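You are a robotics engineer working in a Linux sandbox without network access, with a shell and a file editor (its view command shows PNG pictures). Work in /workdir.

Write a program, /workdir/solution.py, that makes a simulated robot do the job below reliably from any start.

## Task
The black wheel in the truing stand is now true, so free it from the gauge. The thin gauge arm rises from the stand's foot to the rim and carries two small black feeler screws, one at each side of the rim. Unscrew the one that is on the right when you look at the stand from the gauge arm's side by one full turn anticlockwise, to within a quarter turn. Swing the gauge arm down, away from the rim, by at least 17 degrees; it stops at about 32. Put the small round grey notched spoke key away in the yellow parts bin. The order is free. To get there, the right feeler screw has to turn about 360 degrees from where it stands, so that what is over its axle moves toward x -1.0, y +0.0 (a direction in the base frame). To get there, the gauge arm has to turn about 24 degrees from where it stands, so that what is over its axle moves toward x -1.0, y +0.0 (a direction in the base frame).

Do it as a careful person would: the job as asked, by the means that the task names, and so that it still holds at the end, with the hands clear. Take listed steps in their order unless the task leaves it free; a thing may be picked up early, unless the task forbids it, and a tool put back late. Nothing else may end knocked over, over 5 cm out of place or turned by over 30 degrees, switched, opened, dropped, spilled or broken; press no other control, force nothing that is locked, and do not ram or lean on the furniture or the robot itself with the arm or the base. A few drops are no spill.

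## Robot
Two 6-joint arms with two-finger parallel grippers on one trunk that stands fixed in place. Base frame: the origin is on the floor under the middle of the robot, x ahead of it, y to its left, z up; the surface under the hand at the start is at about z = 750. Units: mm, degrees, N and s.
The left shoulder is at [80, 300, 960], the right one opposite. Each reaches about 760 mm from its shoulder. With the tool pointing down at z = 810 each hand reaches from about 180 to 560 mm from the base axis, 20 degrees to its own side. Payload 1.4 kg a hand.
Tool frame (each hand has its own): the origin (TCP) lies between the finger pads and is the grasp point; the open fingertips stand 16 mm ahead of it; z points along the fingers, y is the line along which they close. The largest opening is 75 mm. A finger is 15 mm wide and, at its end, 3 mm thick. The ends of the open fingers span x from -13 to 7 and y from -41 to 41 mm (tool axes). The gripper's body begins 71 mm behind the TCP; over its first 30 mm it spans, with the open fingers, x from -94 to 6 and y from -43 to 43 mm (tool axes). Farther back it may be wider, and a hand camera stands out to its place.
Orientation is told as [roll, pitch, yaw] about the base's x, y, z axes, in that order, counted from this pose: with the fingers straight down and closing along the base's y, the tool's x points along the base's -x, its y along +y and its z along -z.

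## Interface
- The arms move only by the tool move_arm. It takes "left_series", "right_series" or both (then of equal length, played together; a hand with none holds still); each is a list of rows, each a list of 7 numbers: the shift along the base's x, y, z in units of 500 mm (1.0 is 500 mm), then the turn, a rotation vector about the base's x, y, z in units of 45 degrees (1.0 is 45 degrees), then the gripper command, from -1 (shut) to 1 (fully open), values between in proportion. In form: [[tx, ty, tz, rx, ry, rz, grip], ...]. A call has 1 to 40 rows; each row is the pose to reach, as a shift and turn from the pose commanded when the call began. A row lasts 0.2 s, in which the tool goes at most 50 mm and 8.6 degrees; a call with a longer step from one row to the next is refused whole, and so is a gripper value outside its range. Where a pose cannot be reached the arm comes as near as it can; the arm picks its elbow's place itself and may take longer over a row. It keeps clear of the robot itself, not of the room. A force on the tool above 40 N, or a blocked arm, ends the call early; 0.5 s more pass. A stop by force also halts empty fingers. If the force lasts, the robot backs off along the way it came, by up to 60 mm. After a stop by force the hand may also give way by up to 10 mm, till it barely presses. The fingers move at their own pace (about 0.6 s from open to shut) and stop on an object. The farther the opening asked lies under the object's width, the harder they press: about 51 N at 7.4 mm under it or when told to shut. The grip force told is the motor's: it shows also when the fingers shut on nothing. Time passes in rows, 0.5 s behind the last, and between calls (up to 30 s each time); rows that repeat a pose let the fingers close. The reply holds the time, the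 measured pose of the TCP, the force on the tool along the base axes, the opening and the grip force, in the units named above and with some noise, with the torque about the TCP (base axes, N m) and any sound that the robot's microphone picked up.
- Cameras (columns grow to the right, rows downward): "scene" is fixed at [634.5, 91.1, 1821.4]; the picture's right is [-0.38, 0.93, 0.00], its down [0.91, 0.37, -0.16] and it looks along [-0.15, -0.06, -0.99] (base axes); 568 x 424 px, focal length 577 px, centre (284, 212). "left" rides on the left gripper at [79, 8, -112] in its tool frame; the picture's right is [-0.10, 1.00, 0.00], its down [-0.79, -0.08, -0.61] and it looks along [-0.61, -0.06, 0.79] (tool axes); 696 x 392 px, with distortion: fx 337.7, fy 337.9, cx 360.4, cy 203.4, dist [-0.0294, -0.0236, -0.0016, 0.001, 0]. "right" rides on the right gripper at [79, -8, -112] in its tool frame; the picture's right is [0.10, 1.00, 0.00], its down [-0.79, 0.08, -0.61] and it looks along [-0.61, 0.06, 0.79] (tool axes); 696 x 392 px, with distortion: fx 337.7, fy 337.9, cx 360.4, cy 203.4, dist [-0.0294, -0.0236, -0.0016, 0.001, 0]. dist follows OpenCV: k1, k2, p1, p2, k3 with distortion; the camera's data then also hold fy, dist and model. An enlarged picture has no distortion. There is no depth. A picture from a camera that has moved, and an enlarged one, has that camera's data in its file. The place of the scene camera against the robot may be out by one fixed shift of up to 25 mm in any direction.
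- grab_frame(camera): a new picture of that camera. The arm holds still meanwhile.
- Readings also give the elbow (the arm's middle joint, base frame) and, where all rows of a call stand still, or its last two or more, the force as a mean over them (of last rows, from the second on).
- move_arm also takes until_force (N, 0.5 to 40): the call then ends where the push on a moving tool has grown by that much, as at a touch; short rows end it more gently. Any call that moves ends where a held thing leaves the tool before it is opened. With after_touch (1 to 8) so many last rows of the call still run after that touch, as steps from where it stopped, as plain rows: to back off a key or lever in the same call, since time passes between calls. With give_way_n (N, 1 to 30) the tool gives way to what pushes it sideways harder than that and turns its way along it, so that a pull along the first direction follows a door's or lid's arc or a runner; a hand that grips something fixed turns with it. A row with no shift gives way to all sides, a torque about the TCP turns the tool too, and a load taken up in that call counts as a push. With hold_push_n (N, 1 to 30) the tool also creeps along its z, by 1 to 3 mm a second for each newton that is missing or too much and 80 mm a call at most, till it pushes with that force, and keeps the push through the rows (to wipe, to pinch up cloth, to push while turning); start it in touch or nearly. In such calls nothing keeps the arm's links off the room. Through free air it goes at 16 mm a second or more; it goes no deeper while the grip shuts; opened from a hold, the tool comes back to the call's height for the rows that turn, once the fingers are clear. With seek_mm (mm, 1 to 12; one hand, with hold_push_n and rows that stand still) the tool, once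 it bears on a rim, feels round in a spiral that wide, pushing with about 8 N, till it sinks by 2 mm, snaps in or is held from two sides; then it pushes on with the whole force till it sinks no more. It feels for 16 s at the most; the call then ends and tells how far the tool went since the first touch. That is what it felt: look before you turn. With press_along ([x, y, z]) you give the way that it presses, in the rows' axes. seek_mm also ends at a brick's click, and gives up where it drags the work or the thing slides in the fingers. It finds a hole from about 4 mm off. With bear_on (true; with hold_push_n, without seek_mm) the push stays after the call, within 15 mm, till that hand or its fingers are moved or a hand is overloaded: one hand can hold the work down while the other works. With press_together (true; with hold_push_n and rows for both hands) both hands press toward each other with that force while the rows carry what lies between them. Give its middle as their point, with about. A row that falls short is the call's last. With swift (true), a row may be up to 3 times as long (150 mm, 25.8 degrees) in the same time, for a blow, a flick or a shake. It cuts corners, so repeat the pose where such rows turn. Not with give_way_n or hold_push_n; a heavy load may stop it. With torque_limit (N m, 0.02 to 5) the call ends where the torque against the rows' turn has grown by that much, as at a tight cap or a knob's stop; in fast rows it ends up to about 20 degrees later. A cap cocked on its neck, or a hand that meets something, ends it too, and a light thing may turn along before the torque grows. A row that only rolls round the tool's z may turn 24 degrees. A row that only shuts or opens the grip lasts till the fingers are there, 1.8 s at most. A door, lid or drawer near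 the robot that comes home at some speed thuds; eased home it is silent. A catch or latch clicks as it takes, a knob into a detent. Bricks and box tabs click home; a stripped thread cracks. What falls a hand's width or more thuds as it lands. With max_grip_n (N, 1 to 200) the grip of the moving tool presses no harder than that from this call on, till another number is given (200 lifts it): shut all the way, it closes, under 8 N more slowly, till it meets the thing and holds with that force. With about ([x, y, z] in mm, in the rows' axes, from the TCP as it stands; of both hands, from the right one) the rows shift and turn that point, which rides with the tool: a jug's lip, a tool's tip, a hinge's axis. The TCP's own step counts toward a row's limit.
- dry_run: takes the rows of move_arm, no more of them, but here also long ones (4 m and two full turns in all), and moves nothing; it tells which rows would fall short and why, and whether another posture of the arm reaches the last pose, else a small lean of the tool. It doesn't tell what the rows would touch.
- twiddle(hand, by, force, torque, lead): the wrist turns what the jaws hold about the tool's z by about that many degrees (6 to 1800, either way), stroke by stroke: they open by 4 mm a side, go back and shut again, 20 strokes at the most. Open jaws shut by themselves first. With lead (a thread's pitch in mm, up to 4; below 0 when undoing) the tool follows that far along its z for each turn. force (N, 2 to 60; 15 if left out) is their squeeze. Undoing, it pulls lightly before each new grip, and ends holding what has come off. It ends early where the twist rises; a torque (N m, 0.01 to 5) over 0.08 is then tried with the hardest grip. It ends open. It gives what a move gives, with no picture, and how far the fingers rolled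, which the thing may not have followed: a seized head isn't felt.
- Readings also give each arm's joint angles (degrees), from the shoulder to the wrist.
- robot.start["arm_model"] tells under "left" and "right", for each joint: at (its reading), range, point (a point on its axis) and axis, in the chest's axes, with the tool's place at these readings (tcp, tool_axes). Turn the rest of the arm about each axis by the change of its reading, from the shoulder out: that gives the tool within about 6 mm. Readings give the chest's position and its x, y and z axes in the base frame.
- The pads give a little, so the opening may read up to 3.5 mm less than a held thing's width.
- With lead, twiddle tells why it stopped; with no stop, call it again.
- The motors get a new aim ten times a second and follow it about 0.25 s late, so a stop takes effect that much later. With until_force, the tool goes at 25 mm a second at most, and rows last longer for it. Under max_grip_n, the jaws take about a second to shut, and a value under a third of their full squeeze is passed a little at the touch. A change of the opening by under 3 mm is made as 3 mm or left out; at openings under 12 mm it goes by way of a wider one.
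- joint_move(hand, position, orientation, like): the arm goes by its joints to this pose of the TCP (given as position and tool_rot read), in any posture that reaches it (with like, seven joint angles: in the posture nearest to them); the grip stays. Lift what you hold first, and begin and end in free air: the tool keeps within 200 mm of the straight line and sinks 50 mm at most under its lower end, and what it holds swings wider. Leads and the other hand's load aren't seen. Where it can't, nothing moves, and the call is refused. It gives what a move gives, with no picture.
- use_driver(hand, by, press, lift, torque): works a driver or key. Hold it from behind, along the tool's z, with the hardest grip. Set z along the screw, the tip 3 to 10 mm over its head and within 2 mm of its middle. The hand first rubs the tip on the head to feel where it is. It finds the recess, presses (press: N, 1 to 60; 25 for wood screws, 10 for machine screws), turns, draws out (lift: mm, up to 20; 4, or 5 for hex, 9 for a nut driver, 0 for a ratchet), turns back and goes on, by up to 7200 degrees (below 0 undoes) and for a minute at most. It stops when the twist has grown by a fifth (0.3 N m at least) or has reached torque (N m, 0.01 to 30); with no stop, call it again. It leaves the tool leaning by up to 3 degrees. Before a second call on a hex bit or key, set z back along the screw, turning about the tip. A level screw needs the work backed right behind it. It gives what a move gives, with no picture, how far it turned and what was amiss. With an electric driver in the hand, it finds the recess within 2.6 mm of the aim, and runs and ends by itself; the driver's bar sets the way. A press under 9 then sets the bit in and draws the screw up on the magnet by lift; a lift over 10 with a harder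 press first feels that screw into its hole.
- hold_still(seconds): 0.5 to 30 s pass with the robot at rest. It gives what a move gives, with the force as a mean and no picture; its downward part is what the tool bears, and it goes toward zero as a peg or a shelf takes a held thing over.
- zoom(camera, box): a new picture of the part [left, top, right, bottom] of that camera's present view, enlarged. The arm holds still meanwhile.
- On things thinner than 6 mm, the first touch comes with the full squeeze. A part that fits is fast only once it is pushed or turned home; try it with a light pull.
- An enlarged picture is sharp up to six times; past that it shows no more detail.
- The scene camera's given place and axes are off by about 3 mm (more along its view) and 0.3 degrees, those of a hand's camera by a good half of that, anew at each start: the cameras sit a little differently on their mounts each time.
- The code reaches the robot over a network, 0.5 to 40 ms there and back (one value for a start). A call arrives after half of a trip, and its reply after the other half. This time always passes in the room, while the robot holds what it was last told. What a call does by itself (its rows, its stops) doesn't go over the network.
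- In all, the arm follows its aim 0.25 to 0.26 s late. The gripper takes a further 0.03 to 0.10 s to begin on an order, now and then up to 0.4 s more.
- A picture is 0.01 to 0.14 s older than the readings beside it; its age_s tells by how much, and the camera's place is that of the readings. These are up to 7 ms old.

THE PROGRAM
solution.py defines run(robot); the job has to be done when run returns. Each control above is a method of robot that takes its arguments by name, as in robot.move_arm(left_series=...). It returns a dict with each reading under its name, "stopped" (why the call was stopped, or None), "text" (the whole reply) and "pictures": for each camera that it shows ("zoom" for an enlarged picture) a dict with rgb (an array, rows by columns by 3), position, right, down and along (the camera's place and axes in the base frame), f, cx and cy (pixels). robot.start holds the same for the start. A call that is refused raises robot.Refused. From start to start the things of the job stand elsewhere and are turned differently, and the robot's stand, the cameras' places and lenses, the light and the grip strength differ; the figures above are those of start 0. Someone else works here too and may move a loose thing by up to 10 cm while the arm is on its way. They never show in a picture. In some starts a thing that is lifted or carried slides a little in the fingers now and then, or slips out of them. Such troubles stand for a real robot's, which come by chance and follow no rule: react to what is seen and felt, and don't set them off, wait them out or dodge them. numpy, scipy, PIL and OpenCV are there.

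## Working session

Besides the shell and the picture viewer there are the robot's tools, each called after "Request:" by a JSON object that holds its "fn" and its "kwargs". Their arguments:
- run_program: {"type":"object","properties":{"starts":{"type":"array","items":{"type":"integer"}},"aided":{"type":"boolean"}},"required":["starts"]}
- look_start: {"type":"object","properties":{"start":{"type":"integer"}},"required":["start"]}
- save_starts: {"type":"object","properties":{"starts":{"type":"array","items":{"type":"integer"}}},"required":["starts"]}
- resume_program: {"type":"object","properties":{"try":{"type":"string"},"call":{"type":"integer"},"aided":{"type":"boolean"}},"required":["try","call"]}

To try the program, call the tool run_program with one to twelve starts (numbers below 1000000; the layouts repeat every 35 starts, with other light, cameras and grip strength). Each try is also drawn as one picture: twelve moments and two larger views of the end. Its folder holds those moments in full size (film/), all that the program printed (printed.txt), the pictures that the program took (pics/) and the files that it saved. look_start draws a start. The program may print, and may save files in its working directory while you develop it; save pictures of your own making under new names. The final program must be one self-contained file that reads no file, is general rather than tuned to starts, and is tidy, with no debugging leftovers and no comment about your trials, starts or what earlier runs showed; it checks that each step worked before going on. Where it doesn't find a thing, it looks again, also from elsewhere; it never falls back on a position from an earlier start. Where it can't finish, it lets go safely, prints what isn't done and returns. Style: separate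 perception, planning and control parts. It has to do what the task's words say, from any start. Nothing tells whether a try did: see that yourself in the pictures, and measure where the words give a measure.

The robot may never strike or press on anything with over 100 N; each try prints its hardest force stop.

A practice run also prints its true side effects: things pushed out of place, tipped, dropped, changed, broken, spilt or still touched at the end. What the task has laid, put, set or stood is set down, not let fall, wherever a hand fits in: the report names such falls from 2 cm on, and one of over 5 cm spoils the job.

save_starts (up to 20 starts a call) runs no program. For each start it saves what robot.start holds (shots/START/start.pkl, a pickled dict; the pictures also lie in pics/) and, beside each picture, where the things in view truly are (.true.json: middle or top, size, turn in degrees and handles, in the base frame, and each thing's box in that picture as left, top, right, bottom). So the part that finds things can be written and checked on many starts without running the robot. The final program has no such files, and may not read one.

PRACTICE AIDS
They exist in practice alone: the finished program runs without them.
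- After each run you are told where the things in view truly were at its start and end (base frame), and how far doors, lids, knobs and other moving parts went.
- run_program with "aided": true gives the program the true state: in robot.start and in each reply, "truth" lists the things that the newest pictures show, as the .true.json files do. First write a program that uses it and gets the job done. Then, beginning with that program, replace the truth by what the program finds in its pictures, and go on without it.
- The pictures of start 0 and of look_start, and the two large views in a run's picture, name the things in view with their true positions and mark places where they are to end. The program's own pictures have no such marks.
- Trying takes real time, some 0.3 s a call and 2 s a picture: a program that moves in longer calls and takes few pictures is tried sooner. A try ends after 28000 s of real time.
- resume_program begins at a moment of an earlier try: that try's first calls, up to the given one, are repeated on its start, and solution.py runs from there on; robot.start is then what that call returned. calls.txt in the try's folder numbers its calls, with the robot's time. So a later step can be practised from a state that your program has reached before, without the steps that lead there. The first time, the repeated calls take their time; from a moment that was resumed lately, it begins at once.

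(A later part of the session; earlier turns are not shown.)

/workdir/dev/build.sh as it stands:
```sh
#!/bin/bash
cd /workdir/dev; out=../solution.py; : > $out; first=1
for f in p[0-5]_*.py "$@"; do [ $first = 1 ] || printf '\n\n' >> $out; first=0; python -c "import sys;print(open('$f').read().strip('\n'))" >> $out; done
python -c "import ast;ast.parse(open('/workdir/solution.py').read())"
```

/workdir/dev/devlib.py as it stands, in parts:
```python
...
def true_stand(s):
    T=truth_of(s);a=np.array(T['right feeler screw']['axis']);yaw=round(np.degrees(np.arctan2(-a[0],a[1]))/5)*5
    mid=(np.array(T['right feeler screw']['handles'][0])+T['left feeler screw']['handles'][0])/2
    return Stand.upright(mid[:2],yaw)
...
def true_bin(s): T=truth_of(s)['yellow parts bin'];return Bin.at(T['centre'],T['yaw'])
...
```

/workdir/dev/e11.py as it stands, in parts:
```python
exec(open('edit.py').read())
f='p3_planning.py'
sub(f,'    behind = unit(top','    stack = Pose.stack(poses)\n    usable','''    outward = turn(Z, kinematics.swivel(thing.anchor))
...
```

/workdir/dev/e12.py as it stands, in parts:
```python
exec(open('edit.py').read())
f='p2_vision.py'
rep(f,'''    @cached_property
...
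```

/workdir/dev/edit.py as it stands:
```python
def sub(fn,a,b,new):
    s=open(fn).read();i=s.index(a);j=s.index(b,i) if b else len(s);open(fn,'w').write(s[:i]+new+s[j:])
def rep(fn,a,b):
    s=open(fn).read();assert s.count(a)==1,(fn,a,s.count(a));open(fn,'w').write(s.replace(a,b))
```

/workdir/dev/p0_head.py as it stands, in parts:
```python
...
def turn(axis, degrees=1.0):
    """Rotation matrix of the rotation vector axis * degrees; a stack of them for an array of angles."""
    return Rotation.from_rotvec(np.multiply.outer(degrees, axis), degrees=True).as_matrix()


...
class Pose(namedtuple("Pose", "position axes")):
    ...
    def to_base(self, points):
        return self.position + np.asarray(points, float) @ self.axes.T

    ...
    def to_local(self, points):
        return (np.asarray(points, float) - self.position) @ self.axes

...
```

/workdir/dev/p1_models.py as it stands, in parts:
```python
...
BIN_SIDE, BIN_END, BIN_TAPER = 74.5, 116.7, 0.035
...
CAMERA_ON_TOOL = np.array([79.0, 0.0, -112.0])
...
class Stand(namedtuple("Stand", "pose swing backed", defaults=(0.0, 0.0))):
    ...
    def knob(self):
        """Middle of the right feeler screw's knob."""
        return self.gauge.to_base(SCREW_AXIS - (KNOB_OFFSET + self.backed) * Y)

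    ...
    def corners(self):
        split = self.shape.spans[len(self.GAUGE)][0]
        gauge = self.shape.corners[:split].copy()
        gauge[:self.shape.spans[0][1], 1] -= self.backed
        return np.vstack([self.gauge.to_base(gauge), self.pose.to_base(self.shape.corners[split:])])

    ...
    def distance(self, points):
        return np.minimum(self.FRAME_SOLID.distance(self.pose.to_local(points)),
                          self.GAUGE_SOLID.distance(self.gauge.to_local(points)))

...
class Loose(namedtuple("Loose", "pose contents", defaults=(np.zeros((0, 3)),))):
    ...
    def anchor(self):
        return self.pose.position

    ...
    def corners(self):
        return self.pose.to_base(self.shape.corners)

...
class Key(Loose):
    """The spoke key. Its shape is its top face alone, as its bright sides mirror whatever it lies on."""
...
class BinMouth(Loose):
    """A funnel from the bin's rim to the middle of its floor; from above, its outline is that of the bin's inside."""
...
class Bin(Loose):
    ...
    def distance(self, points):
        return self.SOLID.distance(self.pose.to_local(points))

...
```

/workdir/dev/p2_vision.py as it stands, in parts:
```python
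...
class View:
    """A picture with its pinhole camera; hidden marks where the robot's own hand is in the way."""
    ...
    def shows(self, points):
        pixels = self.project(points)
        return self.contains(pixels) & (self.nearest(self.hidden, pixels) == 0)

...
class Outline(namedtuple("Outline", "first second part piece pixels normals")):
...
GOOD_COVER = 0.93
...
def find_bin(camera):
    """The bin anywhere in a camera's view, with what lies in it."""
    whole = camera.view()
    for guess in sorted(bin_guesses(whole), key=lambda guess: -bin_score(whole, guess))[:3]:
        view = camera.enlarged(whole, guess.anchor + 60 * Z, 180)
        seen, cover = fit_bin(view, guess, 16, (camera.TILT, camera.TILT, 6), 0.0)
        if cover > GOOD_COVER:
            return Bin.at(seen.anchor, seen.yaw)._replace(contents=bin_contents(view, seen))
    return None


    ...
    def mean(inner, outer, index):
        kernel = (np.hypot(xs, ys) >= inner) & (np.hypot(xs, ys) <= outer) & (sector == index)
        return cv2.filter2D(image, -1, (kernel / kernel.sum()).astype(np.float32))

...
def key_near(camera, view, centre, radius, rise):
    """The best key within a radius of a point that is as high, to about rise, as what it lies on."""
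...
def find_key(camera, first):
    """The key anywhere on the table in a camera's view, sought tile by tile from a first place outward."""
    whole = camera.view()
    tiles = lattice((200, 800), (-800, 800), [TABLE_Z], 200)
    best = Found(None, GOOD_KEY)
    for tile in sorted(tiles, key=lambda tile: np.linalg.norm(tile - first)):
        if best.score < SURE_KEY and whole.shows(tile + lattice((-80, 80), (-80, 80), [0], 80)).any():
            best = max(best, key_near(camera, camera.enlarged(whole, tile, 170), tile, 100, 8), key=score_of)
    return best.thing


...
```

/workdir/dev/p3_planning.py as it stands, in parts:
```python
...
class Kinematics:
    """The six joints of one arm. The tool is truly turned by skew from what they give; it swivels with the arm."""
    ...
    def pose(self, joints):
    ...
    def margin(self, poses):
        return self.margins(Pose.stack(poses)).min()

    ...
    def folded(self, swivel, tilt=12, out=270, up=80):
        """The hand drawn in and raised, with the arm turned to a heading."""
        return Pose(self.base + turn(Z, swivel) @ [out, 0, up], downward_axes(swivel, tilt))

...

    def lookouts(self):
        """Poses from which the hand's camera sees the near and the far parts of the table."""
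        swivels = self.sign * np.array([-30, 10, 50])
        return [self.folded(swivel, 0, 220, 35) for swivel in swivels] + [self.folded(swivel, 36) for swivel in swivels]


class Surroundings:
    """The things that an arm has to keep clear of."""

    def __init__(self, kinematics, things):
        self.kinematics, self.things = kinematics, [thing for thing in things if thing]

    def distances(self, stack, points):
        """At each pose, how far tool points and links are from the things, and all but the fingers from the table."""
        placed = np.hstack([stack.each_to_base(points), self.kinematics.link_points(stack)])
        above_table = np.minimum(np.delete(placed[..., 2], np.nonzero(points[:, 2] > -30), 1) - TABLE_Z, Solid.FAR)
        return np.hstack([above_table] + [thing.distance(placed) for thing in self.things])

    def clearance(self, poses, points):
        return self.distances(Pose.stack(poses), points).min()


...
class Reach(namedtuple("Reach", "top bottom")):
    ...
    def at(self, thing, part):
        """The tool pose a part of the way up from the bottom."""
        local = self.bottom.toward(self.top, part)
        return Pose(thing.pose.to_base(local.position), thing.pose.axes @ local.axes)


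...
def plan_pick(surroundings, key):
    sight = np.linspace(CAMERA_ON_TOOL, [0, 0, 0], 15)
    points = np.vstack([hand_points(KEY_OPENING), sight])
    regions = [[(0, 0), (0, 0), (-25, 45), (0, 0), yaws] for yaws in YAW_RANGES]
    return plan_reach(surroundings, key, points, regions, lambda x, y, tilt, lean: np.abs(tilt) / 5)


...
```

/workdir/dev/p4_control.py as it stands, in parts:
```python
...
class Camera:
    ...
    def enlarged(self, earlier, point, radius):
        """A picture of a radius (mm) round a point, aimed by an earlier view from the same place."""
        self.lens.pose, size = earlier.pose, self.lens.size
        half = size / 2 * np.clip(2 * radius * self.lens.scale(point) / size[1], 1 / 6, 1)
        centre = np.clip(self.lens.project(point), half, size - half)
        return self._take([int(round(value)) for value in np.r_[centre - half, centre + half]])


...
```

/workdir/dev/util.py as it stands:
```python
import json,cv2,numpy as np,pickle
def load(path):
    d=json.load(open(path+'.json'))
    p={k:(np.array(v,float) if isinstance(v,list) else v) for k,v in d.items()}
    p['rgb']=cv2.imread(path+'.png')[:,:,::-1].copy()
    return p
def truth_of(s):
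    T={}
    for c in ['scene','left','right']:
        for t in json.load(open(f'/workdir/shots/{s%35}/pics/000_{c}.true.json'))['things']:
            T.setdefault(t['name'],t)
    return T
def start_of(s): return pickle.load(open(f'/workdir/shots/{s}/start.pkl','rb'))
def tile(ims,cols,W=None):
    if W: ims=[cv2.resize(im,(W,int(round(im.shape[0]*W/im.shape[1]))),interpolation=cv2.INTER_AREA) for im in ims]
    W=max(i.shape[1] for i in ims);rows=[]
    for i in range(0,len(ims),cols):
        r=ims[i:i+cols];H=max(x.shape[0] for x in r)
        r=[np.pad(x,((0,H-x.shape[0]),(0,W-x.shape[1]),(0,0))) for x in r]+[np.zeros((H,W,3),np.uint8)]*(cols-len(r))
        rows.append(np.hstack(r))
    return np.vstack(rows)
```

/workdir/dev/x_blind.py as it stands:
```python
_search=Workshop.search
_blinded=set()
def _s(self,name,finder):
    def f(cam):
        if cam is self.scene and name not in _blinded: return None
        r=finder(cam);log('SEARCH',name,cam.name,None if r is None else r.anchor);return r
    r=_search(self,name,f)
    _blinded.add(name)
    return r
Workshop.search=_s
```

```bash
cd /workdir/runs; for s in 111 114 118; do echo == $s; grep -nE "SEARCH|EXC|correct|NO PLAN|DONE|survey|reach " 021_start$s/log.txt | cut -c1-170; done; ls 021_start118; grep -l -- "-220" */*.txt | head
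```

```text
== 111
12:  10 SEARCH truing stand left None
20:  20 SEARCH truing stand left None
28:  28 SEARCH truing stand left None
34:  35 SEARCH truing stand left [ 658.4 -128.7 1019.9]
38:  35 SEARCH parts bin left [622.7 270.5 750. ]
42:  36 SEARCH spoke key left [577.2  72.2 758.3]
45:  36 reach [572.5  68.7 766.9] [-143.1  -22.     0. ] top [541.7  91.  926.9] [-143.1  -23.3    0. ] room 30 margin 7
49:  37 correct [ 3.2 12.   0. ]
66:  46 reach [655.5 261.  774.2] [111.7  -5.3 -14.2] top [628.9 281.  934.2] [109.6 -13.1 -14.5] room 22 margin 6
70:  55 reach [615.4 252.8 772.5] [ 95.1  -5.  -13.9] top [598.1 270.3 932.5] [ 94.7  -6.6 -14. ] room 22 margin 10
91:  57 DONE KeyErrand
93:  65 survey 0.0 believed 0.0
211:  75 survey 22.1 believed 21.6
212:  75 DONE GaugeErrand
== 114
12:  10 SEARCH truing stand left None
20:  20 SEARCH truing stand left None
28:  29 SEARCH truing stand left None
36:  39 SEARCH truing stand left None
40:  43 SEARCH truing stand left [ 666.   -58.9 1019.9]
45:  44 SEARCH parts bin left None
48:  45 SEARCH parts bin left [546.8 295.7 750. ]
52:  45 SEARCH spoke key left [529.4 111.9 759.1]
55:  46 reach [525.8 113.3 766.9] [-21.7  14.    0. ] top [482.  147.8 926.9] [-21.7  14.3   0. ] room 31 margin 15
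59:  46 correct [-4.   7.8  0. ]
68:  46 EXC attempt Trouble('the key is no longer where it was')
71:  47 SEARCH parts bin scene [585.7 321.6 750. ]
78:  47 SEARCH spoke key scene [462.6 149.2 756. ]
80:  48 reach [462.4 149.2 766.1] [-28.6   0.6  -0. ] top [445.9 154.9 926.1] [-28.6   1.6   0. ] room 24 margin 14
84:  49 correct [ 12.6 -23.3   0. ]
102:  57 reach [662.6 315.6 770.2] [10.9 36.2  0.2] top [681.8 319.2 930.2] [10.8 49.7  0.3] room 18 margin 14
120:  58 SEARCH spoke key scene [683.5 317.9 752.4]
121:  58 DONE KeyErrand
122:  59 survey 0.8 believed 0.0
225:  68 survey 25.2 believed 25.0
226:  68 DONE GaugeErrand
== 118
12:  10 SEARCH truing stand left None
20:  20 SEARCH truing stand left None
28:  29 SEARCH truing stand left None
36:  39 SEARCH truing stand left None
44:  49 SEARCH truing stand left None
52:  59 SEARCH truing stand left None
61:  69 SEARCH truing stand right None
69:  77 SEARCH truing stand right None
77:  86 SEARCH truing stand right None
82:  91 SEARCH truing stand right [ 676.3  -17.9 1019.9]
86:  92 SEARCH parts bin left [610.5 315.6 750. ]
97:  93 SEARCH spoke key left None
111:  95 SEARCH spoke key left [666.  427.7 750.6]
114:  99 NO PLAN
115:  99 EXC attempt Trouble("the hand can't reach there")
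117:  99 SEARCH parts bin scene [627.7 365.4 750. ]
122: 100 SEARCH spoke key scene [572.4 211.7 760.1]
124: 101 reach [569.6 207.4 766.9] [-123.1  -18.7    0. ] top [539.8 208.9 926.9] [-123.1  -19.5   -0. ] room 24 margin 14
128: 102 correct [ -8.2 -14.4   0. ]
146: 113 reach [684.2 370.9 769.5] [17.7 42.9  0.2] top [699.5 377.8 929.5] [17.6 53.9  0.3] room 18 margin 14
162: 114 SEARCH spoke key scene [705.2 380.7 760.7]
163: 114 DONE KeyErrand
164: 114 survey 0.9 believed 0.0
267: 121 survey 24.4 believed 23.6
268: 121 DONE GaugeErrand
calls.txt
film
film.png
log.txt
pics
printed.txt
shots.pkl
solution.py
015_start41/log.txt
```

View /workdir/runs/021_start118/film.png

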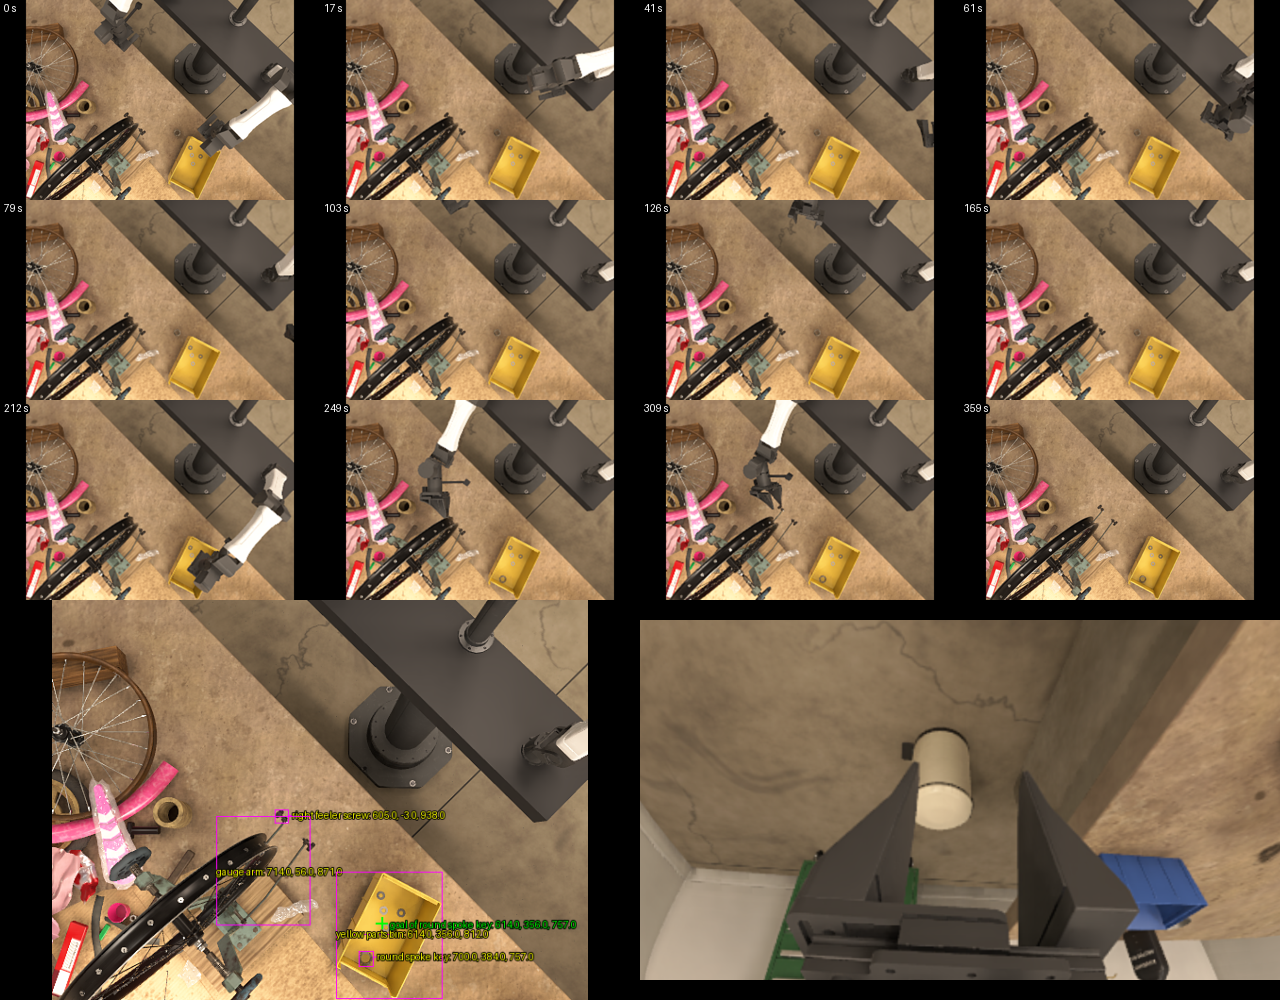

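```bash
cd /workdir/runs; sed -n 83,116p 021_start118/log.txt | cut -c1-170; sed -n 55,70p 021_start114/log.txt | cut -c1-170; cat ../dev/show.py
```

```text
  91    r t136 20 at [  59.3 -571.8 1039.3] miss [-0.7 -1.8 -0.7] 0.2 w 75.0 F [1.  0.9 0.1]
  91    l t142 20 at [249.4 189.  996.4] miss [-1.1 -1.   1.4] 0.5 w 75.0 F [ 2.5 -0.7  1.1]
  92 #75 bin 0.985 [610.5 315.6 741.9] yaw 27.2 d [ 42.  -44.9  -8.1] rot [1.4 2.  8.6]
  92 SEARCH parts bin left [610.5 315.6 750. ]
  92    l t147 21 at [  58.9  571.1 1035.5] miss [-1.1  1.1 -4.5] 1.1 w 75.0 F [ 0.4  0.8 -1. ]
  92    l t153 20 at [250.9 187.8 996.5] miss [ 0.4 -2.2  1.5] 0.9 w 75.0 F [ 2.5 -0.9  1.5]
  92 #78 key 0.14 [471.2 316.  749. ] d [ 1.2 -0.5 -1. ] rot [ 0.1  0.7 -0. ]
  92 #80 key 0.15 [471.9 317.7 747.4] d [ 1.9  0.2 -2.6] rot [-1.1  1.1  0. ]
  92 #81 key 0.11 [468.9  69.2 752. ] d [-1.1 -0.8  2. ] rot [-1.1 -0.4  0. ]
  92 #83 key 0.33 [671.8 378.6 749. ] d [ 1.8  0.6 -1. ] rot [-1.2  1.3 -0. ]
  92 #84 key 0.34 [914.7 406.5 749.2] d [ 0.2 -0.  -0.8] rot [-0.9  1.2  0. ]
  92 #85 key 0.13 [927.7 434.9 749.9] d [-0.3 -0.1 -0.1] rot [ 0.5 -0.8 -0. ]
  92 #88 key 0.23 [500.5 294.8 756.3] d [-3.5 -0.2  6.3] rot [ 2.  -4.8  0. ]
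  92 #90 key 0.13 [469.5  68.  751.7] d [-0.5 -0.   1.7] rot [-0.5 -1.2 -0. ]
  93 SEARCH spoke key left None
  93    l t157 7 at [274.3 339.7 996.4] miss [-2.4  1.5  1.4] 0.7 w 75.0 F [-1.5 -0.6 -1.8]
  93 #106 key 0.63 [666.  427.7 750.6] d [ 1.  -1.3  0.6] rot [-0.7  1.4  0. ]
  93 #107 key 0.16 [468.7 337.1 752. ] d [-1.3 -0.4  2. ] rot [ 0.4 -0.8  0. ]
  93 #108 key 0.24 [496.3 347.1 752.1] d [0.8 0.6 2.1] rot [ 1.1 -1.7  0. ]
  94 #112 key 0.17 [481.7 117.5 747.2] d [ 1.7 -0.5 -2.8] rot [1.1 1.8 0. ]
  94 #122 key 0.09 [707.7 -70.9 749.9] d [ 0.7 -0.4 -0.1] rot [ 1.   0.8 -0. ]
  94 #123 key 0.12 [ 700.2 -265.3  749.9] d [ 0.7  0.2 -0.1] rot [ 0.2  1.3 -0. ]
  94 #127 key 0.22 [ 866.4 -330.5  748.6] d [-1.6 -0.5 -1.4] rot [-1.3 -1.9 -0. ]
  94 #128 key 0.21 [ 763.9 -313.9  751. ] d [-0.6 -0.4  1. ] rot [-3.1  0.8  0. ]
  95 #129 key 0.25 [ 779.5 -318.3  750.5] d [-0.   1.2  0.5] rot [-2.4  0.6  0. ]
  95 #134 key 0.21 [ 761.9 -314.3  751. ] d [-1.1 -0.3  1. ] rot [-4.2  0.3  0. ]
  95 #135 key 0.26 [ 863.6 -327.6  749.4] d [ 0.1 -1.6 -0.6] rot [ 0.5 -1.9 -0. ]
  95 #136 key 0.14 [ 845.3 -270.7  750.4] d [-0.2 -0.2  0.4] rot [ 0.4 -0.1 -0. ]
  95 SEARCH spoke key left [666.  427.7 750.6]
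  95    l t163 14 at [  60.8  570.1 1033.5] miss [ 0.8  0.1 -6.5] 1.3 w 75.0 F [ 0.3 -1.1 -1.6]
  95 opening 56.0 -> 56.0 0.1
  99 NO PLAN
  99 EXC attempt Trouble("the hand can't reach there")
  99 #139 bin 0.986 [627.7 365.4 763.5] yaw 108.6 d [-1.2 -4.7 13.5] rot [ 0.3 -0.2 -0.1]
  46 reach [525.8 113.3 766.9] [-21.7  14.    0. ] top [482.  147.8 926.9] [-21.7  14.3   0. ] room 31 margin 15
  46    l t103 25 at [482.5 148.8 926. ] miss [ 0.5  1.  -0.9] 0.2 w 56.0 F [-8.6  2.9 -2.4]
  46 #45 key 0.95 [530.8 118.9 755.5] d [-3.   1.   5.5] rot [-0.3 -1.8 -0. ]
  46    skew [-0.4  1.8  0. ] anchor [525.4 119.6 753.9] in tool [-11.8  -9.5 179.1]
  46 correct [-4.   7.8  0. ]
  46    l t104 1 at [477.7 156.7 927.5] miss [-0.3  1.1 -3.3] 0.5 w 56.0 F [ 3.  -1.2  0.7]
  46    l t106 4 at [500.  139.4 851.2] miss [0.1 1.1 0.4] 0.2 w 56.0 F [-1.2  0.2  1.4]
  46 #47 key 0.95 [524.8 118.2 753.2] d [ 0.9  0.  -0.7] rot [-0.1 -0.1 -0. ]
  46    skew [-0.3  1.9  0. ] anchor [524.7 118.4 753.2] in tool [ -6.  -10.4 102.5]
  46    l t107 3 at [513.6 124.7 795.2] miss [-0.9 -0.3  1.2] 0.3 w 56.0 F [-5.   1.7  0.3]
  46 #49 key 0.94 [475.  123.3 752.7] d [ 1.3  0.5 -0.5] rot [-0.2 -0.1 -0. ]
  46    skew [-0.1  2.   0. ] anchor [474.9 123.5 752.7] in tool [ 44.6 -15.4  32.8]
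  46    l t110 9 at [477.4 154.8 928.9] miss [ 0.1  0.5 -1.1] 0.4 w 56.0 F [ 0.3 -1.6 -1.6]
  46 EXC attempt Trouble('the key is no longer where it was')
  46    l t116 24 at [  60.8  568.5 1040.6] miss [ 0.8 -1.5  0.6] 0.4 w 56.0 F [1.5 3.  1.9]
  47 #51 bin 0.994 [585.7 321.6 756.1] yaw 103.5 d [-3.1 -3.3  6.1] rot [-0.1 -0.  -0.1]
exec(open('/workdir/dev/devlib.py').read())
ims=[];cache={}
for a in sys.argv[2:]:
    s,ns=a.split(':');V=shots(rundir(s))
    for n in ns.split(','):
        v=V[int(n)];im=np.clip(v.rgb[:,:,::-1],0,255).astype(np.uint8).copy();im[v.hidden>0]=im[v.hidden>0]//4*3+np.array([50,0,0],np.uint8)
        if v.fits: th,sc=max(v.fits,key=lambda f:f[1]);draw(v,th,im=im)
        cv2.putText(im,f'{s}#{n}'+(' %.2f'%sc if v.fits else ''),(5,22),0,.7,(255,255,0),2);ims.append(im)
c=int(sys.argv[1]);cv2.imwrite('/workdir/dev/t.png',tile(ims,c,min(696,1500//c)))
```

```bash
cd /workdir/dev; python show.py 3 118:74,75,76,104,105,106 118:0,1,2
```

```text
(no output)
```

View /workdir/dev/t.png

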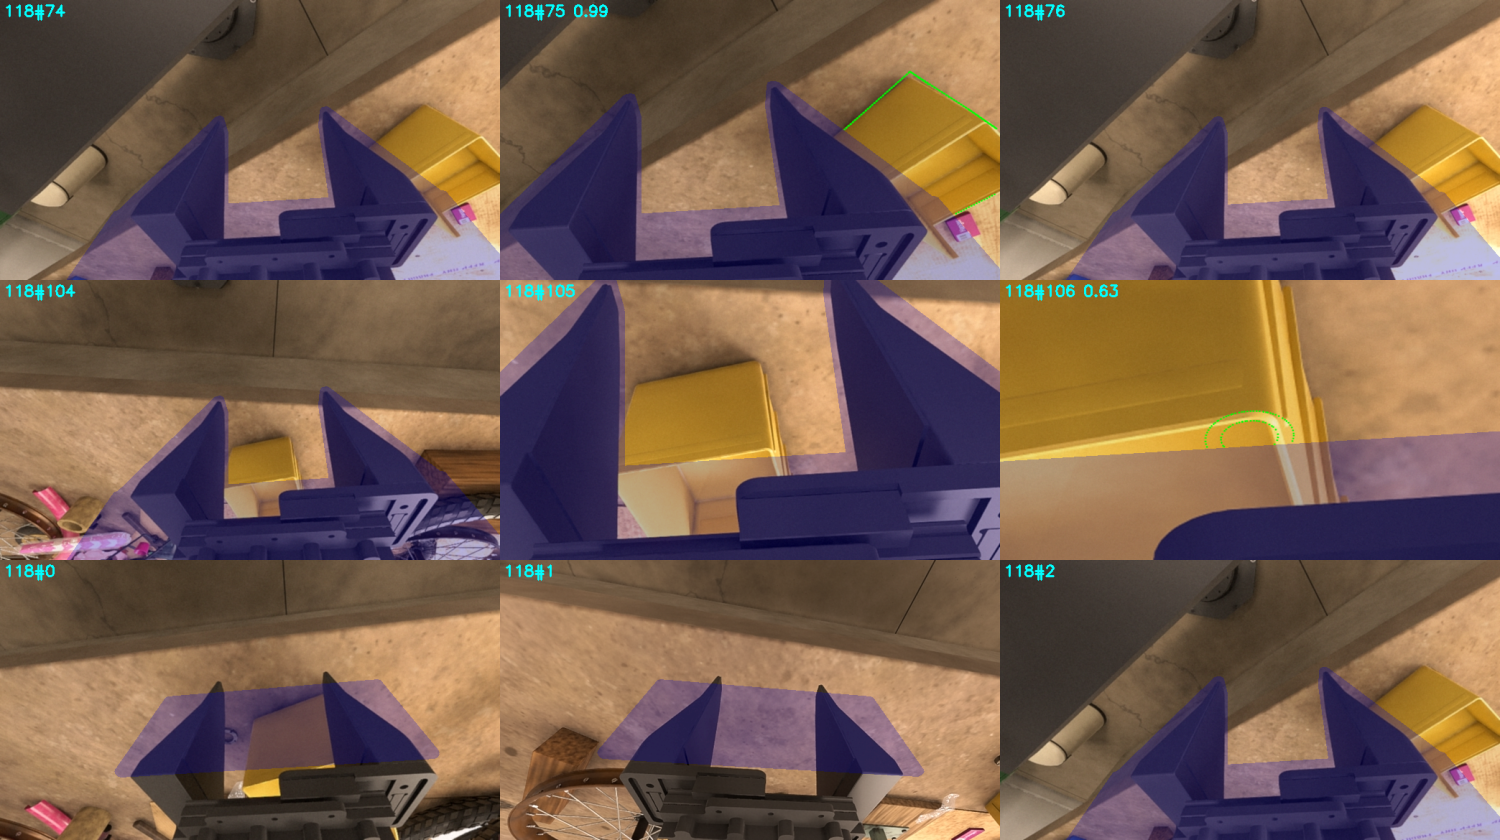

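```bash
cd /workdir/dev; cat devlib.py; cat > t_share.py <<'E'
exec(open('/workdir/dev/devlib.py').read())
import pickle
out=[]
for s in range(35):
    st=pickle.load(open(f'/workdir/shots/{s}/start.pkl','rb'));v=View(st['pictures']['scene'])
    b=true_bin(s);T=truth_of(s);key=Key.at(T['round spoke key']['centre']);S=true_stand(s)
    print(s,'bin %.2f mouth %.2f key %.2f'%(v.shows(b.corners()).mean(),v.shows(BinMouth(b.pose).corners()).mean(),v.shows(key.corners()).mean()),b.anchor[:2].astype(int),key.anchor[:2].astype(int),S.knob[:2].astype(int))
kin=Kinematics(1)
for tilt,out_,up in [(0,220,35),(10,240,60),(20,260,80),(22,270,80),(36,270,80),(50,300,120),(55,290,100),(60,300,130),(60,320,150),(45,300,130)]:
    p=kin.folded(0,tilt,out_,up);c=p.to_base(CAMERA_ON_TOOL)
    print(tilt,out_,up,'margin %.0f'%kin.margin([p]),c.astype(int),[int(c[0]+(c[2]-750)*np.tan(np.radians(min(tilt+a,88)))) for a in (7,35,47)],'knob angle %.0f'%(np.degrees(np.arctan2(664-c[0],c[2]-1020))-tilt))
E
python t_share.py
```

```text
import sys,os,time,glob
sys.path.insert(0,'/workdir/dev')
from util import *
for f in sorted(glob.glob('/workdir/dev/p[0-9]_*.py')): exec(compile(open(f).read(),f,'exec'))
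np.set_printoptions(precision=1,suppress=True,linewidth=170)
def draw(view,thing,col=(0,255,0),im=None):
    if im is None:
        im=np.clip(view.rgb[:,:,::-1],0,255).astype(np.uint8).copy(); im[view.hidden>0]=im[view.hidden>0]//2+np.array([60,0,0],np.uint8)
    for u in outline_of(view,thing,4).pixels: cv2.circle(im,tuple(np.round(u*8).astype(int)),5,col,-1,cv2.LINE_AA,3)
    return im
def true_stand(s):
    T=truth_of(s);a=np.array(T['right feeler screw']['axis']);yaw=round(np.degrees(np.arctan2(-a[0],a[1]))/5)*5
    mid=(np.array(T['right feeler screw']['handles'][0])+T['left feeler screw']['handles'][0])/2
    return Stand.upright(mid[:2],yaw)
CAM={'left':(np.array([79,8,-112.]),np.array([[-.1,1,0],[-.79,-.08,-.61],[-.61,-.06,.79]]).T),'right':(np.array([79,-8,-112.]),np.array([[.1,1,0],[-.79,.08,-.61],[-.61,.06,.79]]).T)}
def tool_of(pic,h):
    v=View(pic);u,_,vt=np.linalg.svd(CAM[h][1]);R=v.pose.axes@(u@vt).T
    return Pose(v.pose.position-R@CAM[h][0],R)
def undist(p):
    K=np.array([[p['f'],0,p['cx']-.5],[0,p['fy'],p['cy']-.5],[0,0,1]]);K2=K.copy();K2[1,1]=p['f']
    q=dict(p);q['rgb']=cv2.undistort(np.asarray(p['rgb']),K,np.array(p['dist'],float),None,K2);return q
def toolpose(r,h): return Pose(np.array(r[h+'_position'],float),Rotation.from_euler('xyz',r[h+'_tool_rot'],degrees=True).as_matrix()@TOOL_DOWN)
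def true_bin(s): T=truth_of(s)['yellow parts bin'];return Bin.at(T['centre'],T['yaw'])
def shots(d):
    out=[]
    for s in pickle.load(open(d+'/shots.pkl','rb')):
        P=Pose(*s['pose']);v=View(dict(position=P.position,right=P.axes[:,0],down=P.axes[:,1],along=P.axes[:,2],f=s['focal'],cx=s['centre'][0]+.5,cy=s['centre'][1]+.5,rgb=s['rgb'] if 'rgb' in s else cv2.imdecode(s['png'],1)))
        v.hidden=s['hidden'] if 'rgb' in s else cv2.imdecode(s['hidden'],0)
        v.tag,v.tool,v.width=s['tag'],Pose(*s['tool']),s['width']
        v.fits=[(globals()[n](Pose(*p),*r),sc) for n,p,r,sc in s.get('fits',[])];out.append(v)
    return out
def rundir(s): return sorted(glob.glob(f'/workdir/runs/*_start{s}'))[-1]
0 bin 1.00 mouth 1.00 key 1.00 [595 295] [521 135] [663  -8]
1 bin 1.00 mouth 1.00 key 1.00 [630 280] [593 134] [663 -58]
2 bin 1.00 mouth 1.00 key 1.00 [243 595] [250 393] [546 392]
3 bin 1.00 mouth 1.00 key 1.00 [607 276] [570 100] [663 -58]
4 bin 1.00 mouth 1.00 key 1.00 [651 309] [556 140] [663 -58]
5 bin 1.00 mouth 1.00 key 1.00 [540 360] [424 136] [613  -8]
6 bin 1.00 mouth 1.00 key 1.00 [599 269] [576  98] [ 663 -108]
7 bin 1.00 mouth 1.00 key 1.00 [556 321] [419 144] [613  -8]
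8 bin 1.00 mouth 1.00 key 1.00 [611 266] [482  82] [ 663 -108]
9 bin 1.00 mouth 1.00 key 1.00 [597 303] [525 124] [663 -58]
10 bin 1.00 mouth 1.00 key 1.00 [573 267] [432 101] [ 613 -108]
11 bin 1.00 mouth 1.00 key 1.00 [587 349] [572 201] [663 -58]
12 bin 0.90 mouth 0.86 key 1.00 [589 290] [493 147] [663  -8]
13 bin 1.00 mouth 1.00 key 1.00 [614 356] [559 202] [663  -8]
14 bin 1.00 mouth 1.00 key 1.00 [608 243] [490  42] [ 663 -108]
15 bin 1.00 mouth 1.00 key 1.00 [646 257] [508  99] [ 713 -108]
16 bin 1.00 mouth 1.00 key 1.00 [568 363] [531 141] [613  -8]
17 bin 1.00 mouth 1.00 key 1.00 [639 320] [545 121] [713 -58]
18 bin 1.00 mouth 1.00 key 1.00 [580 230] [435  41] [ 613 -108]
19 bin 1.00 mouth 1.00 key 1.00 [580 280] [551  81] [613 -58]
20 bin 1.00 mouth 1.00 key 1.00 [570 293] [555 145] [613 -58]
21 bin 1.00 mouth 1.00 key 1.00 [509 289] [487 110] [563 -58]
22 bin 1.00 mouth 1.00 key 1.00 [600 346] [472 197] [663  -8]
23 bin 1.00 mouth 1.00 key 1.00 [641 297] [589  82] [713 -58]
24 bin 1.00 mouth 1.00 key 1.00 [592 248] [555  47] [ 663 -108]
25 bin 1.00 mouth 1.00 key 1.00 [603 286] [485 131] [663 -58]
26 bin 1.00 mouth 1.00 key 1.00 [617 288] [465 217] [663  -8]
27 bin 1.00 mouth 1.00 key 1.00 [577 377] [524 213] [663  -8]
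28 bin 1.00 mouth 1.00 key 1.00 [601 314] [496 129] [663 -58]
29 bin 1.00 mouth 1.00 key 1.00 [499 285] [447  96] [613 -58]
30 bin 1.00 mouth 1.00 key 1.00 [557 333] [419 221] [613 -58]
31 bin 1.00 mouth 1.00 key 1.00 [548 273] [470 139] [663 -58]
32 bin 1.00 mouth 1.00 key 1.00 [580 280] [560  79] [613 -58]
33 bin 1.00 mouth 1.00 key 1.00 [507 292] [498  80] [563 -58]
34 bin 1.00 mouth 1.00 key 1.00 [530 279] [456 100] [ 613 -108]
0 220 35 margin 9 [ 201  300 1107] [244, 450, 583] knob angle 79
10 240 60 margin 12 [ 202  300 1116] [314, 569, 767] knob angle 68
20 260 80 margin 18 [ 207  300 1118] [395, 733, 1074] knob angle 58
22 270 80 margin 20 [ 214  300 1114] [416, 775, 1163] knob angle 56
36 270 80 margin 35 [ 200  300 1084] [511, 1170, 2921] knob angle 46
50 300 120 margin 45 [ 223  300 1091] [749, 4126, 10001] knob angle 31
55 290 100 margin 50 [ 212  300 1059] [795, 9076, 9076] knob angle 30
60 300 130 margin 53 [ 223  300 1077] [995, 9604, 9604] knob angle 23
60 320 150 margin 54 [ 243  300 1097] [1062, 10197, 10197] knob angle 20
45 300 130 margin 37 [ 224  300 1113] [689, 2285, 10629] knob angle 33
```

```bash
cd /workdir/dev; python - <<'E'
exec(open('edit.py').read())
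sub('p3_planning.py',"    def lookouts(self):","\n\nclass Surroundings",'''    def lookouts(self):
        """Poses from which the hand's camera sees the middle of the table, what stands tall on it and its near edge."""
        return [self.folded(self.sign * swivel, *posture)
                for posture, swivel in product(((20, 260, 80), (50, 300, 120), (0, 220, 35)), (-30, 10, 50))]
''')
rep('p2_vision.py',"""            best = max(best, key_near(camera, camera.enlarged(whole, tile, 170), tile, 100, 8), key=score_of)
""","""            found = key_near(camera, camera.enlarged(whole, tile, 170), tile, 100, 8)
            if found.score > best.score and whole.shows(found.thing.corners()).all():
                best = found
""")
rep('p2_vision.py',"""        if cover > GOOD_COVER:
            return Bin.at(seen""","""        if cover > GOOD_COVER and whole.shows(seen.corners()).mean() > 0.6:
            return Bin.at(seen""")
E
./build.sh dbg.py x_blind.py
cat > t_moved.py <<'E'
exec(open('/workdir/dev/devlib.py').read())
kin=Kinematics(1);rng=np.random.default_rng(1);n=bad=0
for s in range(35):
    st,b=true_stand(s),true_bin(s);T=truth_of(s);k0=np.array(T['round spoke key']['centre']);S=Surroundings(kin,[st,b])
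    for i in range(3):
        k=k0+turn(Z,rng.uniform(0,360))@[rng.uniform(50,100),0,0]
        x,y,_=b.pose.to_local(k)
        if abs(x)<BIN_SIDE+22 and abs(y)<BIN_END+22 or st.distance(k[None])[0]<25: continue
        key=Key.at(k);p=plan_pick(S,key);n+=1
        if not p: bad+=1;print(s,k.astype(int),'NO PLAN','bin gap',int(max(abs(x)-BIN_SIDE,abs(y)-BIN_END)),'reach',int(np.linalg.norm((k-kin.base)[:2])),flush=True)
print(n,bad)
E
timeout 550 python t_moved.py
```

```text
6 [650 116 753] NO PLAN bin gap 39 reach 617
97 1
```

Request:
{"fn": "run_program", "kwargs": {"starts": [153,120,127]}}

```text
start 153: the program ran to its end; ended at 272 s after 192 calls; force stops 0; side effects: none; picture: runs/022_start153/film.png
truly, at the start (base frame, mm): right feeler screw middle [664.0, -7.0, 1020.0], turned to -0.0 degrees (shut 2160.0, open -1440.0); gauge arm middle [737.0, 53.0, 916.0], turned to 0.5 degrees (shut 0.0, open 32.0); round spoke key middle [559.0, 202.0, 753.0], turned -99.0 degrees; yellow parts bin middle [614.0, 356.0, 812.0], turned 109.0 degrees; axle washer middle [557.0, 368.0, 755.0], turned 109.0 degrees; axle washer middle [585.0, 333.0, 755.0], turned 109.0 degrees; axle washer middle [610.0, 367.0, 755.0], turned 109.0 degrees; left feeler screw middle [663.0, 87.0, 1025.0], turned to 0.0 degrees (shut 2160.0, open -1440.0); narrow clear bag middle [744.0, 176.0, 772.0]; spoke nipple middle [702.0, 44.0, 981.0], turned to -15.0 degrees (shut 720.0, open -900.0); thick cardboard core middle [799.0, -210.0, 787.0], turned -90.0 degrees
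truly, at the end (base frame, mm): right feeler screw middle [607.0, -3.0, 940.0], turned to -370.2 degrees (shut 2160.0, open -1440.0); gauge arm middle [715.0, 56.0, 872.0], turned to 22.8 degrees (shut 0.0, open 32.0); round spoke key middle [700.0, 377.0, 757.0], turned -91.0 degrees; yellow parts bin middle [614.0, 357.0, 812.0], turned 108.0 degrees
truly, parts that move: right feeler screw turns from 2160 (shut) to -1440 (open) degrees: -0 at the start, -370.2 to 0.4 on the way, -370.2 at the end; gauge arm turns from 0 (shut) to 32 (open) degrees: 0.5 at the start, 0.5 to 23.8 on the way, 22.8 at the end; left feeler screw turns from 2160 (shut) to -1440 (open) degrees: 0 at the start, 0 to 0 on the way, 0 at the end; spoke nipple turns from 720 (shut) to -900 (open) degrees: -15 at the start, -15 to -15 on the way, -15 at the end; spoke nipple turns from 720 (shut) to -900 (open) degrees: 0 at the start, 0 to 0 on the way, 0 at the end; spoke nipple turns from 720 (shut) to -900 (open) degrees: -15 at the start, -15 to -15 on the way, -15 at the end; spoke nipple turns from 720 (shut) to -900 (open) degrees: 0 at the start, 0 to 0 on the way, 0 at the end; spoke nipple turns from 720 (shut) to -900 (open) degrees: 0 at the start, 0 to 0 on the way, 0 at the end
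pics 76 cpu 61 []

start 120: the program did not end by itself; ended at 1461 s after 928 calls; force stops 0; side effects: none; picture: runs/022_start120/film.png
truly, at the start (base frame, mm): right feeler screw middle [714.0, -107.0, 1020.0], turned to -0.0 degrees (shut 2160.0, open -1440.0); gauge arm middle [787.0, -47.0, 916.0], turned to 0.5 degrees (shut 0.0, open 32.0); round spoke key middle [508.0, 99.0, 753.0], turned 56.0 degrees; yellow parts bin middle [646.0, 257.0, 812.0], turned 172.0 degrees; axle washer middle [609.0, 212.0, 755.0], turned 172.0 degrees; axle washer middle [634.0, 259.0, 755.0], turned 172.0 degrees; axle washer middle [653.0, 221.0, 755.0], turned 172.0 degrees; axle washer middle [671.0, 188.0, 755.0], turned 172.0 degrees; spoke nipple middle [730.0, -61.0, 1019.0], turned to -40.0 degrees (shut 720.0, open -900.0); spoke nipple middle [752.0, -56.0, 981.0], turned to -15.0 degrees (shut 720.0, open -900.0); left feeler screw middle [713.0, -13.0, 1025.0], turned to 0.0 degrees (shut 2160.0, open -1440.0)
truly, at the end (base frame, mm): right feeler screw middle [714.0, -107.0, 1020.0], turned to -0.0 degrees (shut 2160.0, open -1440.0); gauge arm middle [787.0, -47.0, 916.0], turned to 0.5 degrees (shut 0.0, open 32.0); round spoke key middle [508.0, 99.0, 753.0], turned 56.0 degrees; yellow parts bin middle [646.0, 257.0, 812.0], turned 172.0 degrees
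truly, parts that move: right feeler screw turns from 2160 (shut) to -1440 (open) degrees: -0 at the start, -0 to -0 on the way, -0 at the end; gauge arm turns from 0 (shut) to 32 (open) degrees: 0.5 at the start, 0.5 to 0.5 on the way, 0.5 at the end; spoke nipple turns from 720 (shut) to -900 (open) degrees: -40 at the start, -40 to -40 on the way, -40 at the end; spoke nipple turns from 720 (shut) to -900 (open) degrees: -15 at the start, -15 to -15 on the way, -15 at the end; left feeler screw turns from 2160 (shut) to -1440 (open) degrees: 0 at the start, 0 to 0 on the way, 0 at the end; spoke nipple turns from 720 (shut) to -900 (open) degrees: 0 at the start, 0 to 0 on the way, 0 at the end; spoke nipple turns from 720 (shut) to -900 (open) degrees: 0 at the start, 0 to 0 on the way, 0 at the end; left feeler tip slides from 6 (shut) to -4 (open) mm: 0 at the start, 0 to 0 on the way, 0 at the end

start 127: the program ran to its end; ended at 386 s after 283 calls; force stops 0; side effects: none; picture: runs/022_start127/film.png
truly, at the start (base frame, mm): right feeler screw middle [664.0, -7.0, 1020.0], turned to -0.0 degrees (shut 2160.0, open -1440.0); gauge arm middle [737.0, 53.0, 916.0], turned to 0.5 degrees (shut 0.0, open 32.0); round spoke key middle [472.0, 197.0, 753.0], turned -125.0 degrees; yellow parts bin middle [600.0, 346.0, 812.0], turned 108.0 degrees; axle washer middle [543.0, 359.0, 755.0], turned 108.0 degrees; axle washer middle [570.0, 324.0, 755.0], turned 108.0 degrees; axle washer middle [596.0, 357.0, 755.0], turned 108.0 degrees; left feeler screw middle [663.0, 87.0, 1025.0], turned to 0.0 degrees (shut 2160.0, open -1440.0); narrow clear bag middle [744.0, 176.0, 772.0]; spoke nipple middle [680.0, 39.0, 1019.0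], turned to -40.0 degrees (shut 720.0, open -900.0); spoke nipple middle [702.0, 44.0, 981.0], turned to -15.0 degrees (shut 720.0, open -900.0); thick cardboard core middle [799.0, -210.0, 787.0], turned -90.0 degrees
truly, at the end (base frame, mm): right feeler screw middle [606.0, -4.0, 940.0], turned to -364.4 degrees (shut 2160.0, open -1440.0); gauge arm middle [714.0, 55.0, 872.0], turned to 22.8 degrees (shut 0.0, open 32.0); round spoke key middle [680.0, 384.0, 757.0], turned -35.0 degrees; yellow parts bin middle [600.0, 346.0, 812.0], turned 108.0 degrees
truly, parts that move: right feeler screw turns from 2160 (shut) to -1440 (open) degrees: -0 at the start, -364.4 to 0.1 on the way, -364.4 at the end; gauge arm turns from 0 (shut) to 32 (open) degrees: 0.5 at the start, 0.5 to 22.9 on the way, 22.8 at the end; left feeler screw turns from 2160 (shut) to -1440 (open) degrees: 0 at the start, 0 to 0 on the way, 0 at the end; spoke nipple turns from 720 (shut) to -900 (open) degrees: -40 at the start, -40 to -40 on the way, -40 at the end; spoke nipple turns from 720 (shut) to -900 (open) degrees: -15 at the start, -15 to -15 on the way, -15 at the end; spoke nipple turns from 720 (shut) to -900 (open) degrees: 0 at the start, 0 to 0 on the way, 0 at the end; spoke nipple turns from 720 (shut) to -900 (open) degrees: 0 at the start, 0 to 0 on the way, 0 at the end; spoke nipple turns from 720 (shut) to -900 (open) degrees: 0 at the start, 0 to 0 on the way, 0 at the end
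pics 155 cpu 139 ["EXC attempt Trouble('the key is no longer where it was')"]
```

```bash
cd /workdir/runs; cat 022_start120/printed.txt | tail -5; tail -3 022_start120/calls.txt | cut -c1-200; ls 022_start120; ls 022_start120/pics | wc -l; grep -c zoom 022_start120/calls.txt; tail -3 022_start120/log.txt; for s in 153 120 127; do echo == $s; grep -nE "SEARCH|EXC|correct|NO PLAN|DONE|survey|reach " 022_start$s/log.txt | head -24 | cut -c1-170; done; grep stand 022_start120/log.txt | grep '#' | awk '$4>0.4' | head -20
```

```text
926 1457.4 s zoom
927 1460.9 s move_arm
928 1460.9 s zoom
calls.txt
film
film.png
log.txt
pics
printed.txt
solution.py
1596
795
1106 #793 stand 0.00 knob [ 411.7 -327.4 1022.6] d [-6.1 12.5  2.7] rot [-4.3 -2.  -1.7] swing 0.0 backed -0.00
1106 SEARCH truing stand right None
1106    r t1461 7 at [ 276.5 -337.7  993.9] miss [-0.2  0.5 -1.1] 0.5 w 75.1 F [2.9 0.1 0.2]
== 153
12:   9 SEARCH truing stand left None
20:  18 SEARCH truing stand left None
28:  26 SEARCH truing stand left None
32:  30 SEARCH truing stand left [ 679.   -16.9 1019.9]
35:  30 SEARCH parts bin left None
38:  31 SEARCH parts bin left [631.5 374.  750. ]
47:  31 SEARCH spoke key left [577.2 190.2 770.4]
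50:  32 reach [571.9 189.2 766.9] [11.  19.7 -0. ] top [496.2 169.5 926.9] [11. 20.  0.] room 26 margin 15
54:  32 correct [-17.6   6.6   0. ]
72:  40 reach [679.9 398.5 770.4] [21.9 42.6 -4. ] top [696.4 398.7 930.4] [23.2 53.8 -5. ] room 18 margin 16
90:  41 SEARCH spoke key scene [679.2 377.6 755.3]
91:  41 DONE KeyErrand
92:  49 survey 0.0 believed 0.0
195:  60 survey 23.0 believed 22.7
196:  60 DONE GaugeErrand
== 120
12:   9 SEARCH truing stand left None
20:  19 SEARCH truing stand left None
28:  28 SEARCH truing stand left None
36:  38 SEARCH truing stand left None
44:  47 SEARCH truing stand left None
52:  57 SEARCH truing stand left None
60:  66 SEARCH truing stand left None
68:  75 SEARCH truing stand left None
76:  84 SEARCH truing stand left None
85:  93 SEARCH truing stand right None
93: 103 SEARCH truing stand right None
101: 112 SEARCH truing stand right None
109: 123 SEARCH truing stand right None
117: 132 SEARCH truing stand right None
125: 142 SEARCH truing stand right None
133: 152 SEARCH truing stand right None
141: 162 SEARCH truing stand right None
149: 172 SEARCH truing stand right None
151: 172 EXC attempt Trouble('the truing stand is nowhere to be seen')
159: 182 SEARCH truing stand left None
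167: 192 SEARCH truing stand left None
175: 202 SEARCH truing stand left None
183: 212 SEARCH truing stand left None
191: 223 SEARCH truing stand left None
== 127
12:   9 SEARCH truing stand left None
20:  18 SEARCH truing stand left None
28:  28 SEARCH truing stand left None
36:  39 SEARCH truing stand left None
44:  49 SEARCH truing stand left None
52:  58 SEARCH truing stand left None
60:  66 SEARCH truing stand left None
68:  75 SEARCH truing stand left None
76:  84 SEARCH truing stand left None
85:  94 SEARCH truing stand right None
92: 102 SEARCH truing stand right [ 639.6   11.7 1019.9]
96: 103 SEARCH parts bin left [574.8 368.5 750. ]
104: 103 SEARCH spoke key left [449.8 229.6 733.6]
107: 104 reach [449.7 229.7 766. ] [-74.1   0.4   0. ] top [443.  221.2 926. ] [-74.1  -0.9  -0. ] room 22 margin 15
111: 104 EXC attempt Trouble('the key is no longer where it was')
114: 105 SEARCH parts bin scene [589.8 335.8 750. ]
125: 106 SEARCH spoke key scene [462.3 188.  754.5]
127: 106 reach [462.2 188.1 766. ] [-77.5   0.4   0. ] top [390.6 193.6 926. ] [-77.5   2.    0. ] room 22 margin 15
131: 107 correct [12.  21.2  0. ]
149: 117 reach [665.8 382.7 769.8] [14.8 47.   4.5] top [678.  389.9 929.8] [13.3 57.2  5.7] room 18 margin 14
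171: 118 SEARCH spoke key scene [684.1 396.  754.8]
172: 118 DONE KeyErrand
173: 127 survey 0.0 believed 0.0
276: 137 survey 23.8 believed 22.9
  51 #43 stand 0.42 knob [ 445.8  562.  1008.1] d [ 15.4  22.4 -11.8] rot [ 0.5 -0.7 -2. ] swing -0.0 backed -0.31
  66 #55 stand 0.49 knob [ 240.7 -104.8 1019.7] d [ 4.7  4.1 -0.2] rot [ 0.7 -0.1  1.1] swing 0.0 backed 0.00
 283 #217 stand 0.41 knob [ 524.9  -59.6 1035.7] d [ 13.3 -22.9  15.8] rot [-4.5 -3.6  1. ] swing 0.0 backed -0.00
 389 #295 stand 0.42 knob [ 798.1 -153.9  977.5] d [-14.9  -2.7 -42.4] rot [ 0.7 -1.7  9.1] swing 0.0 backed 0.66
 561 #416 stand 0.45 knob [ 783.7 -135.9 1024.1] d [-10.3  -0.7   4.2] rot [ 2.2  0.7 -0.2] swing -0.0 backed -0.22
 564 #419 stand 0.46 knob [ 661.4  -60.  1011.5] d [ 42.6 -31.5  -8.4] rot [-1.6  4.   1.3] swing -0.1 backed 0.04
 607 #449 stand 0.43 knob [ 449.7  563.5 1007.5] d [-22.3  -3.  -12.4] rot [ 0.3  0.2 -3.4] swing -0.0 backed -0.16
 621 #460 stand 0.43 knob [ 259.1  417.1 1050.5] d [-12.1 -11.3  30.6] rot [-3.6  0.7 -3.5] swing -0.0 backed 0.06
 748 #555 stand 0.46 knob [ 306.8  447.3 1035.5] d [ -5.9 -13.1  15.6] rot [-11.3  -0.    4.7] swing 0.0 backed 0.43
 834 #620 stand 0.41 knob [ 533.5  -53.  1031.3] d [ 21.8 -16.2  11.4] rot [-0.6 -5.2  1.4] swing 0.0 backed 0.03
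 968 #717 stand 0.43 knob [ 447.9  562.3 1007.8] d [-24.1  -4.3 -12.1] rot [ 0.3  0.2 -3.7] swing -0.0 backed -0.15
```

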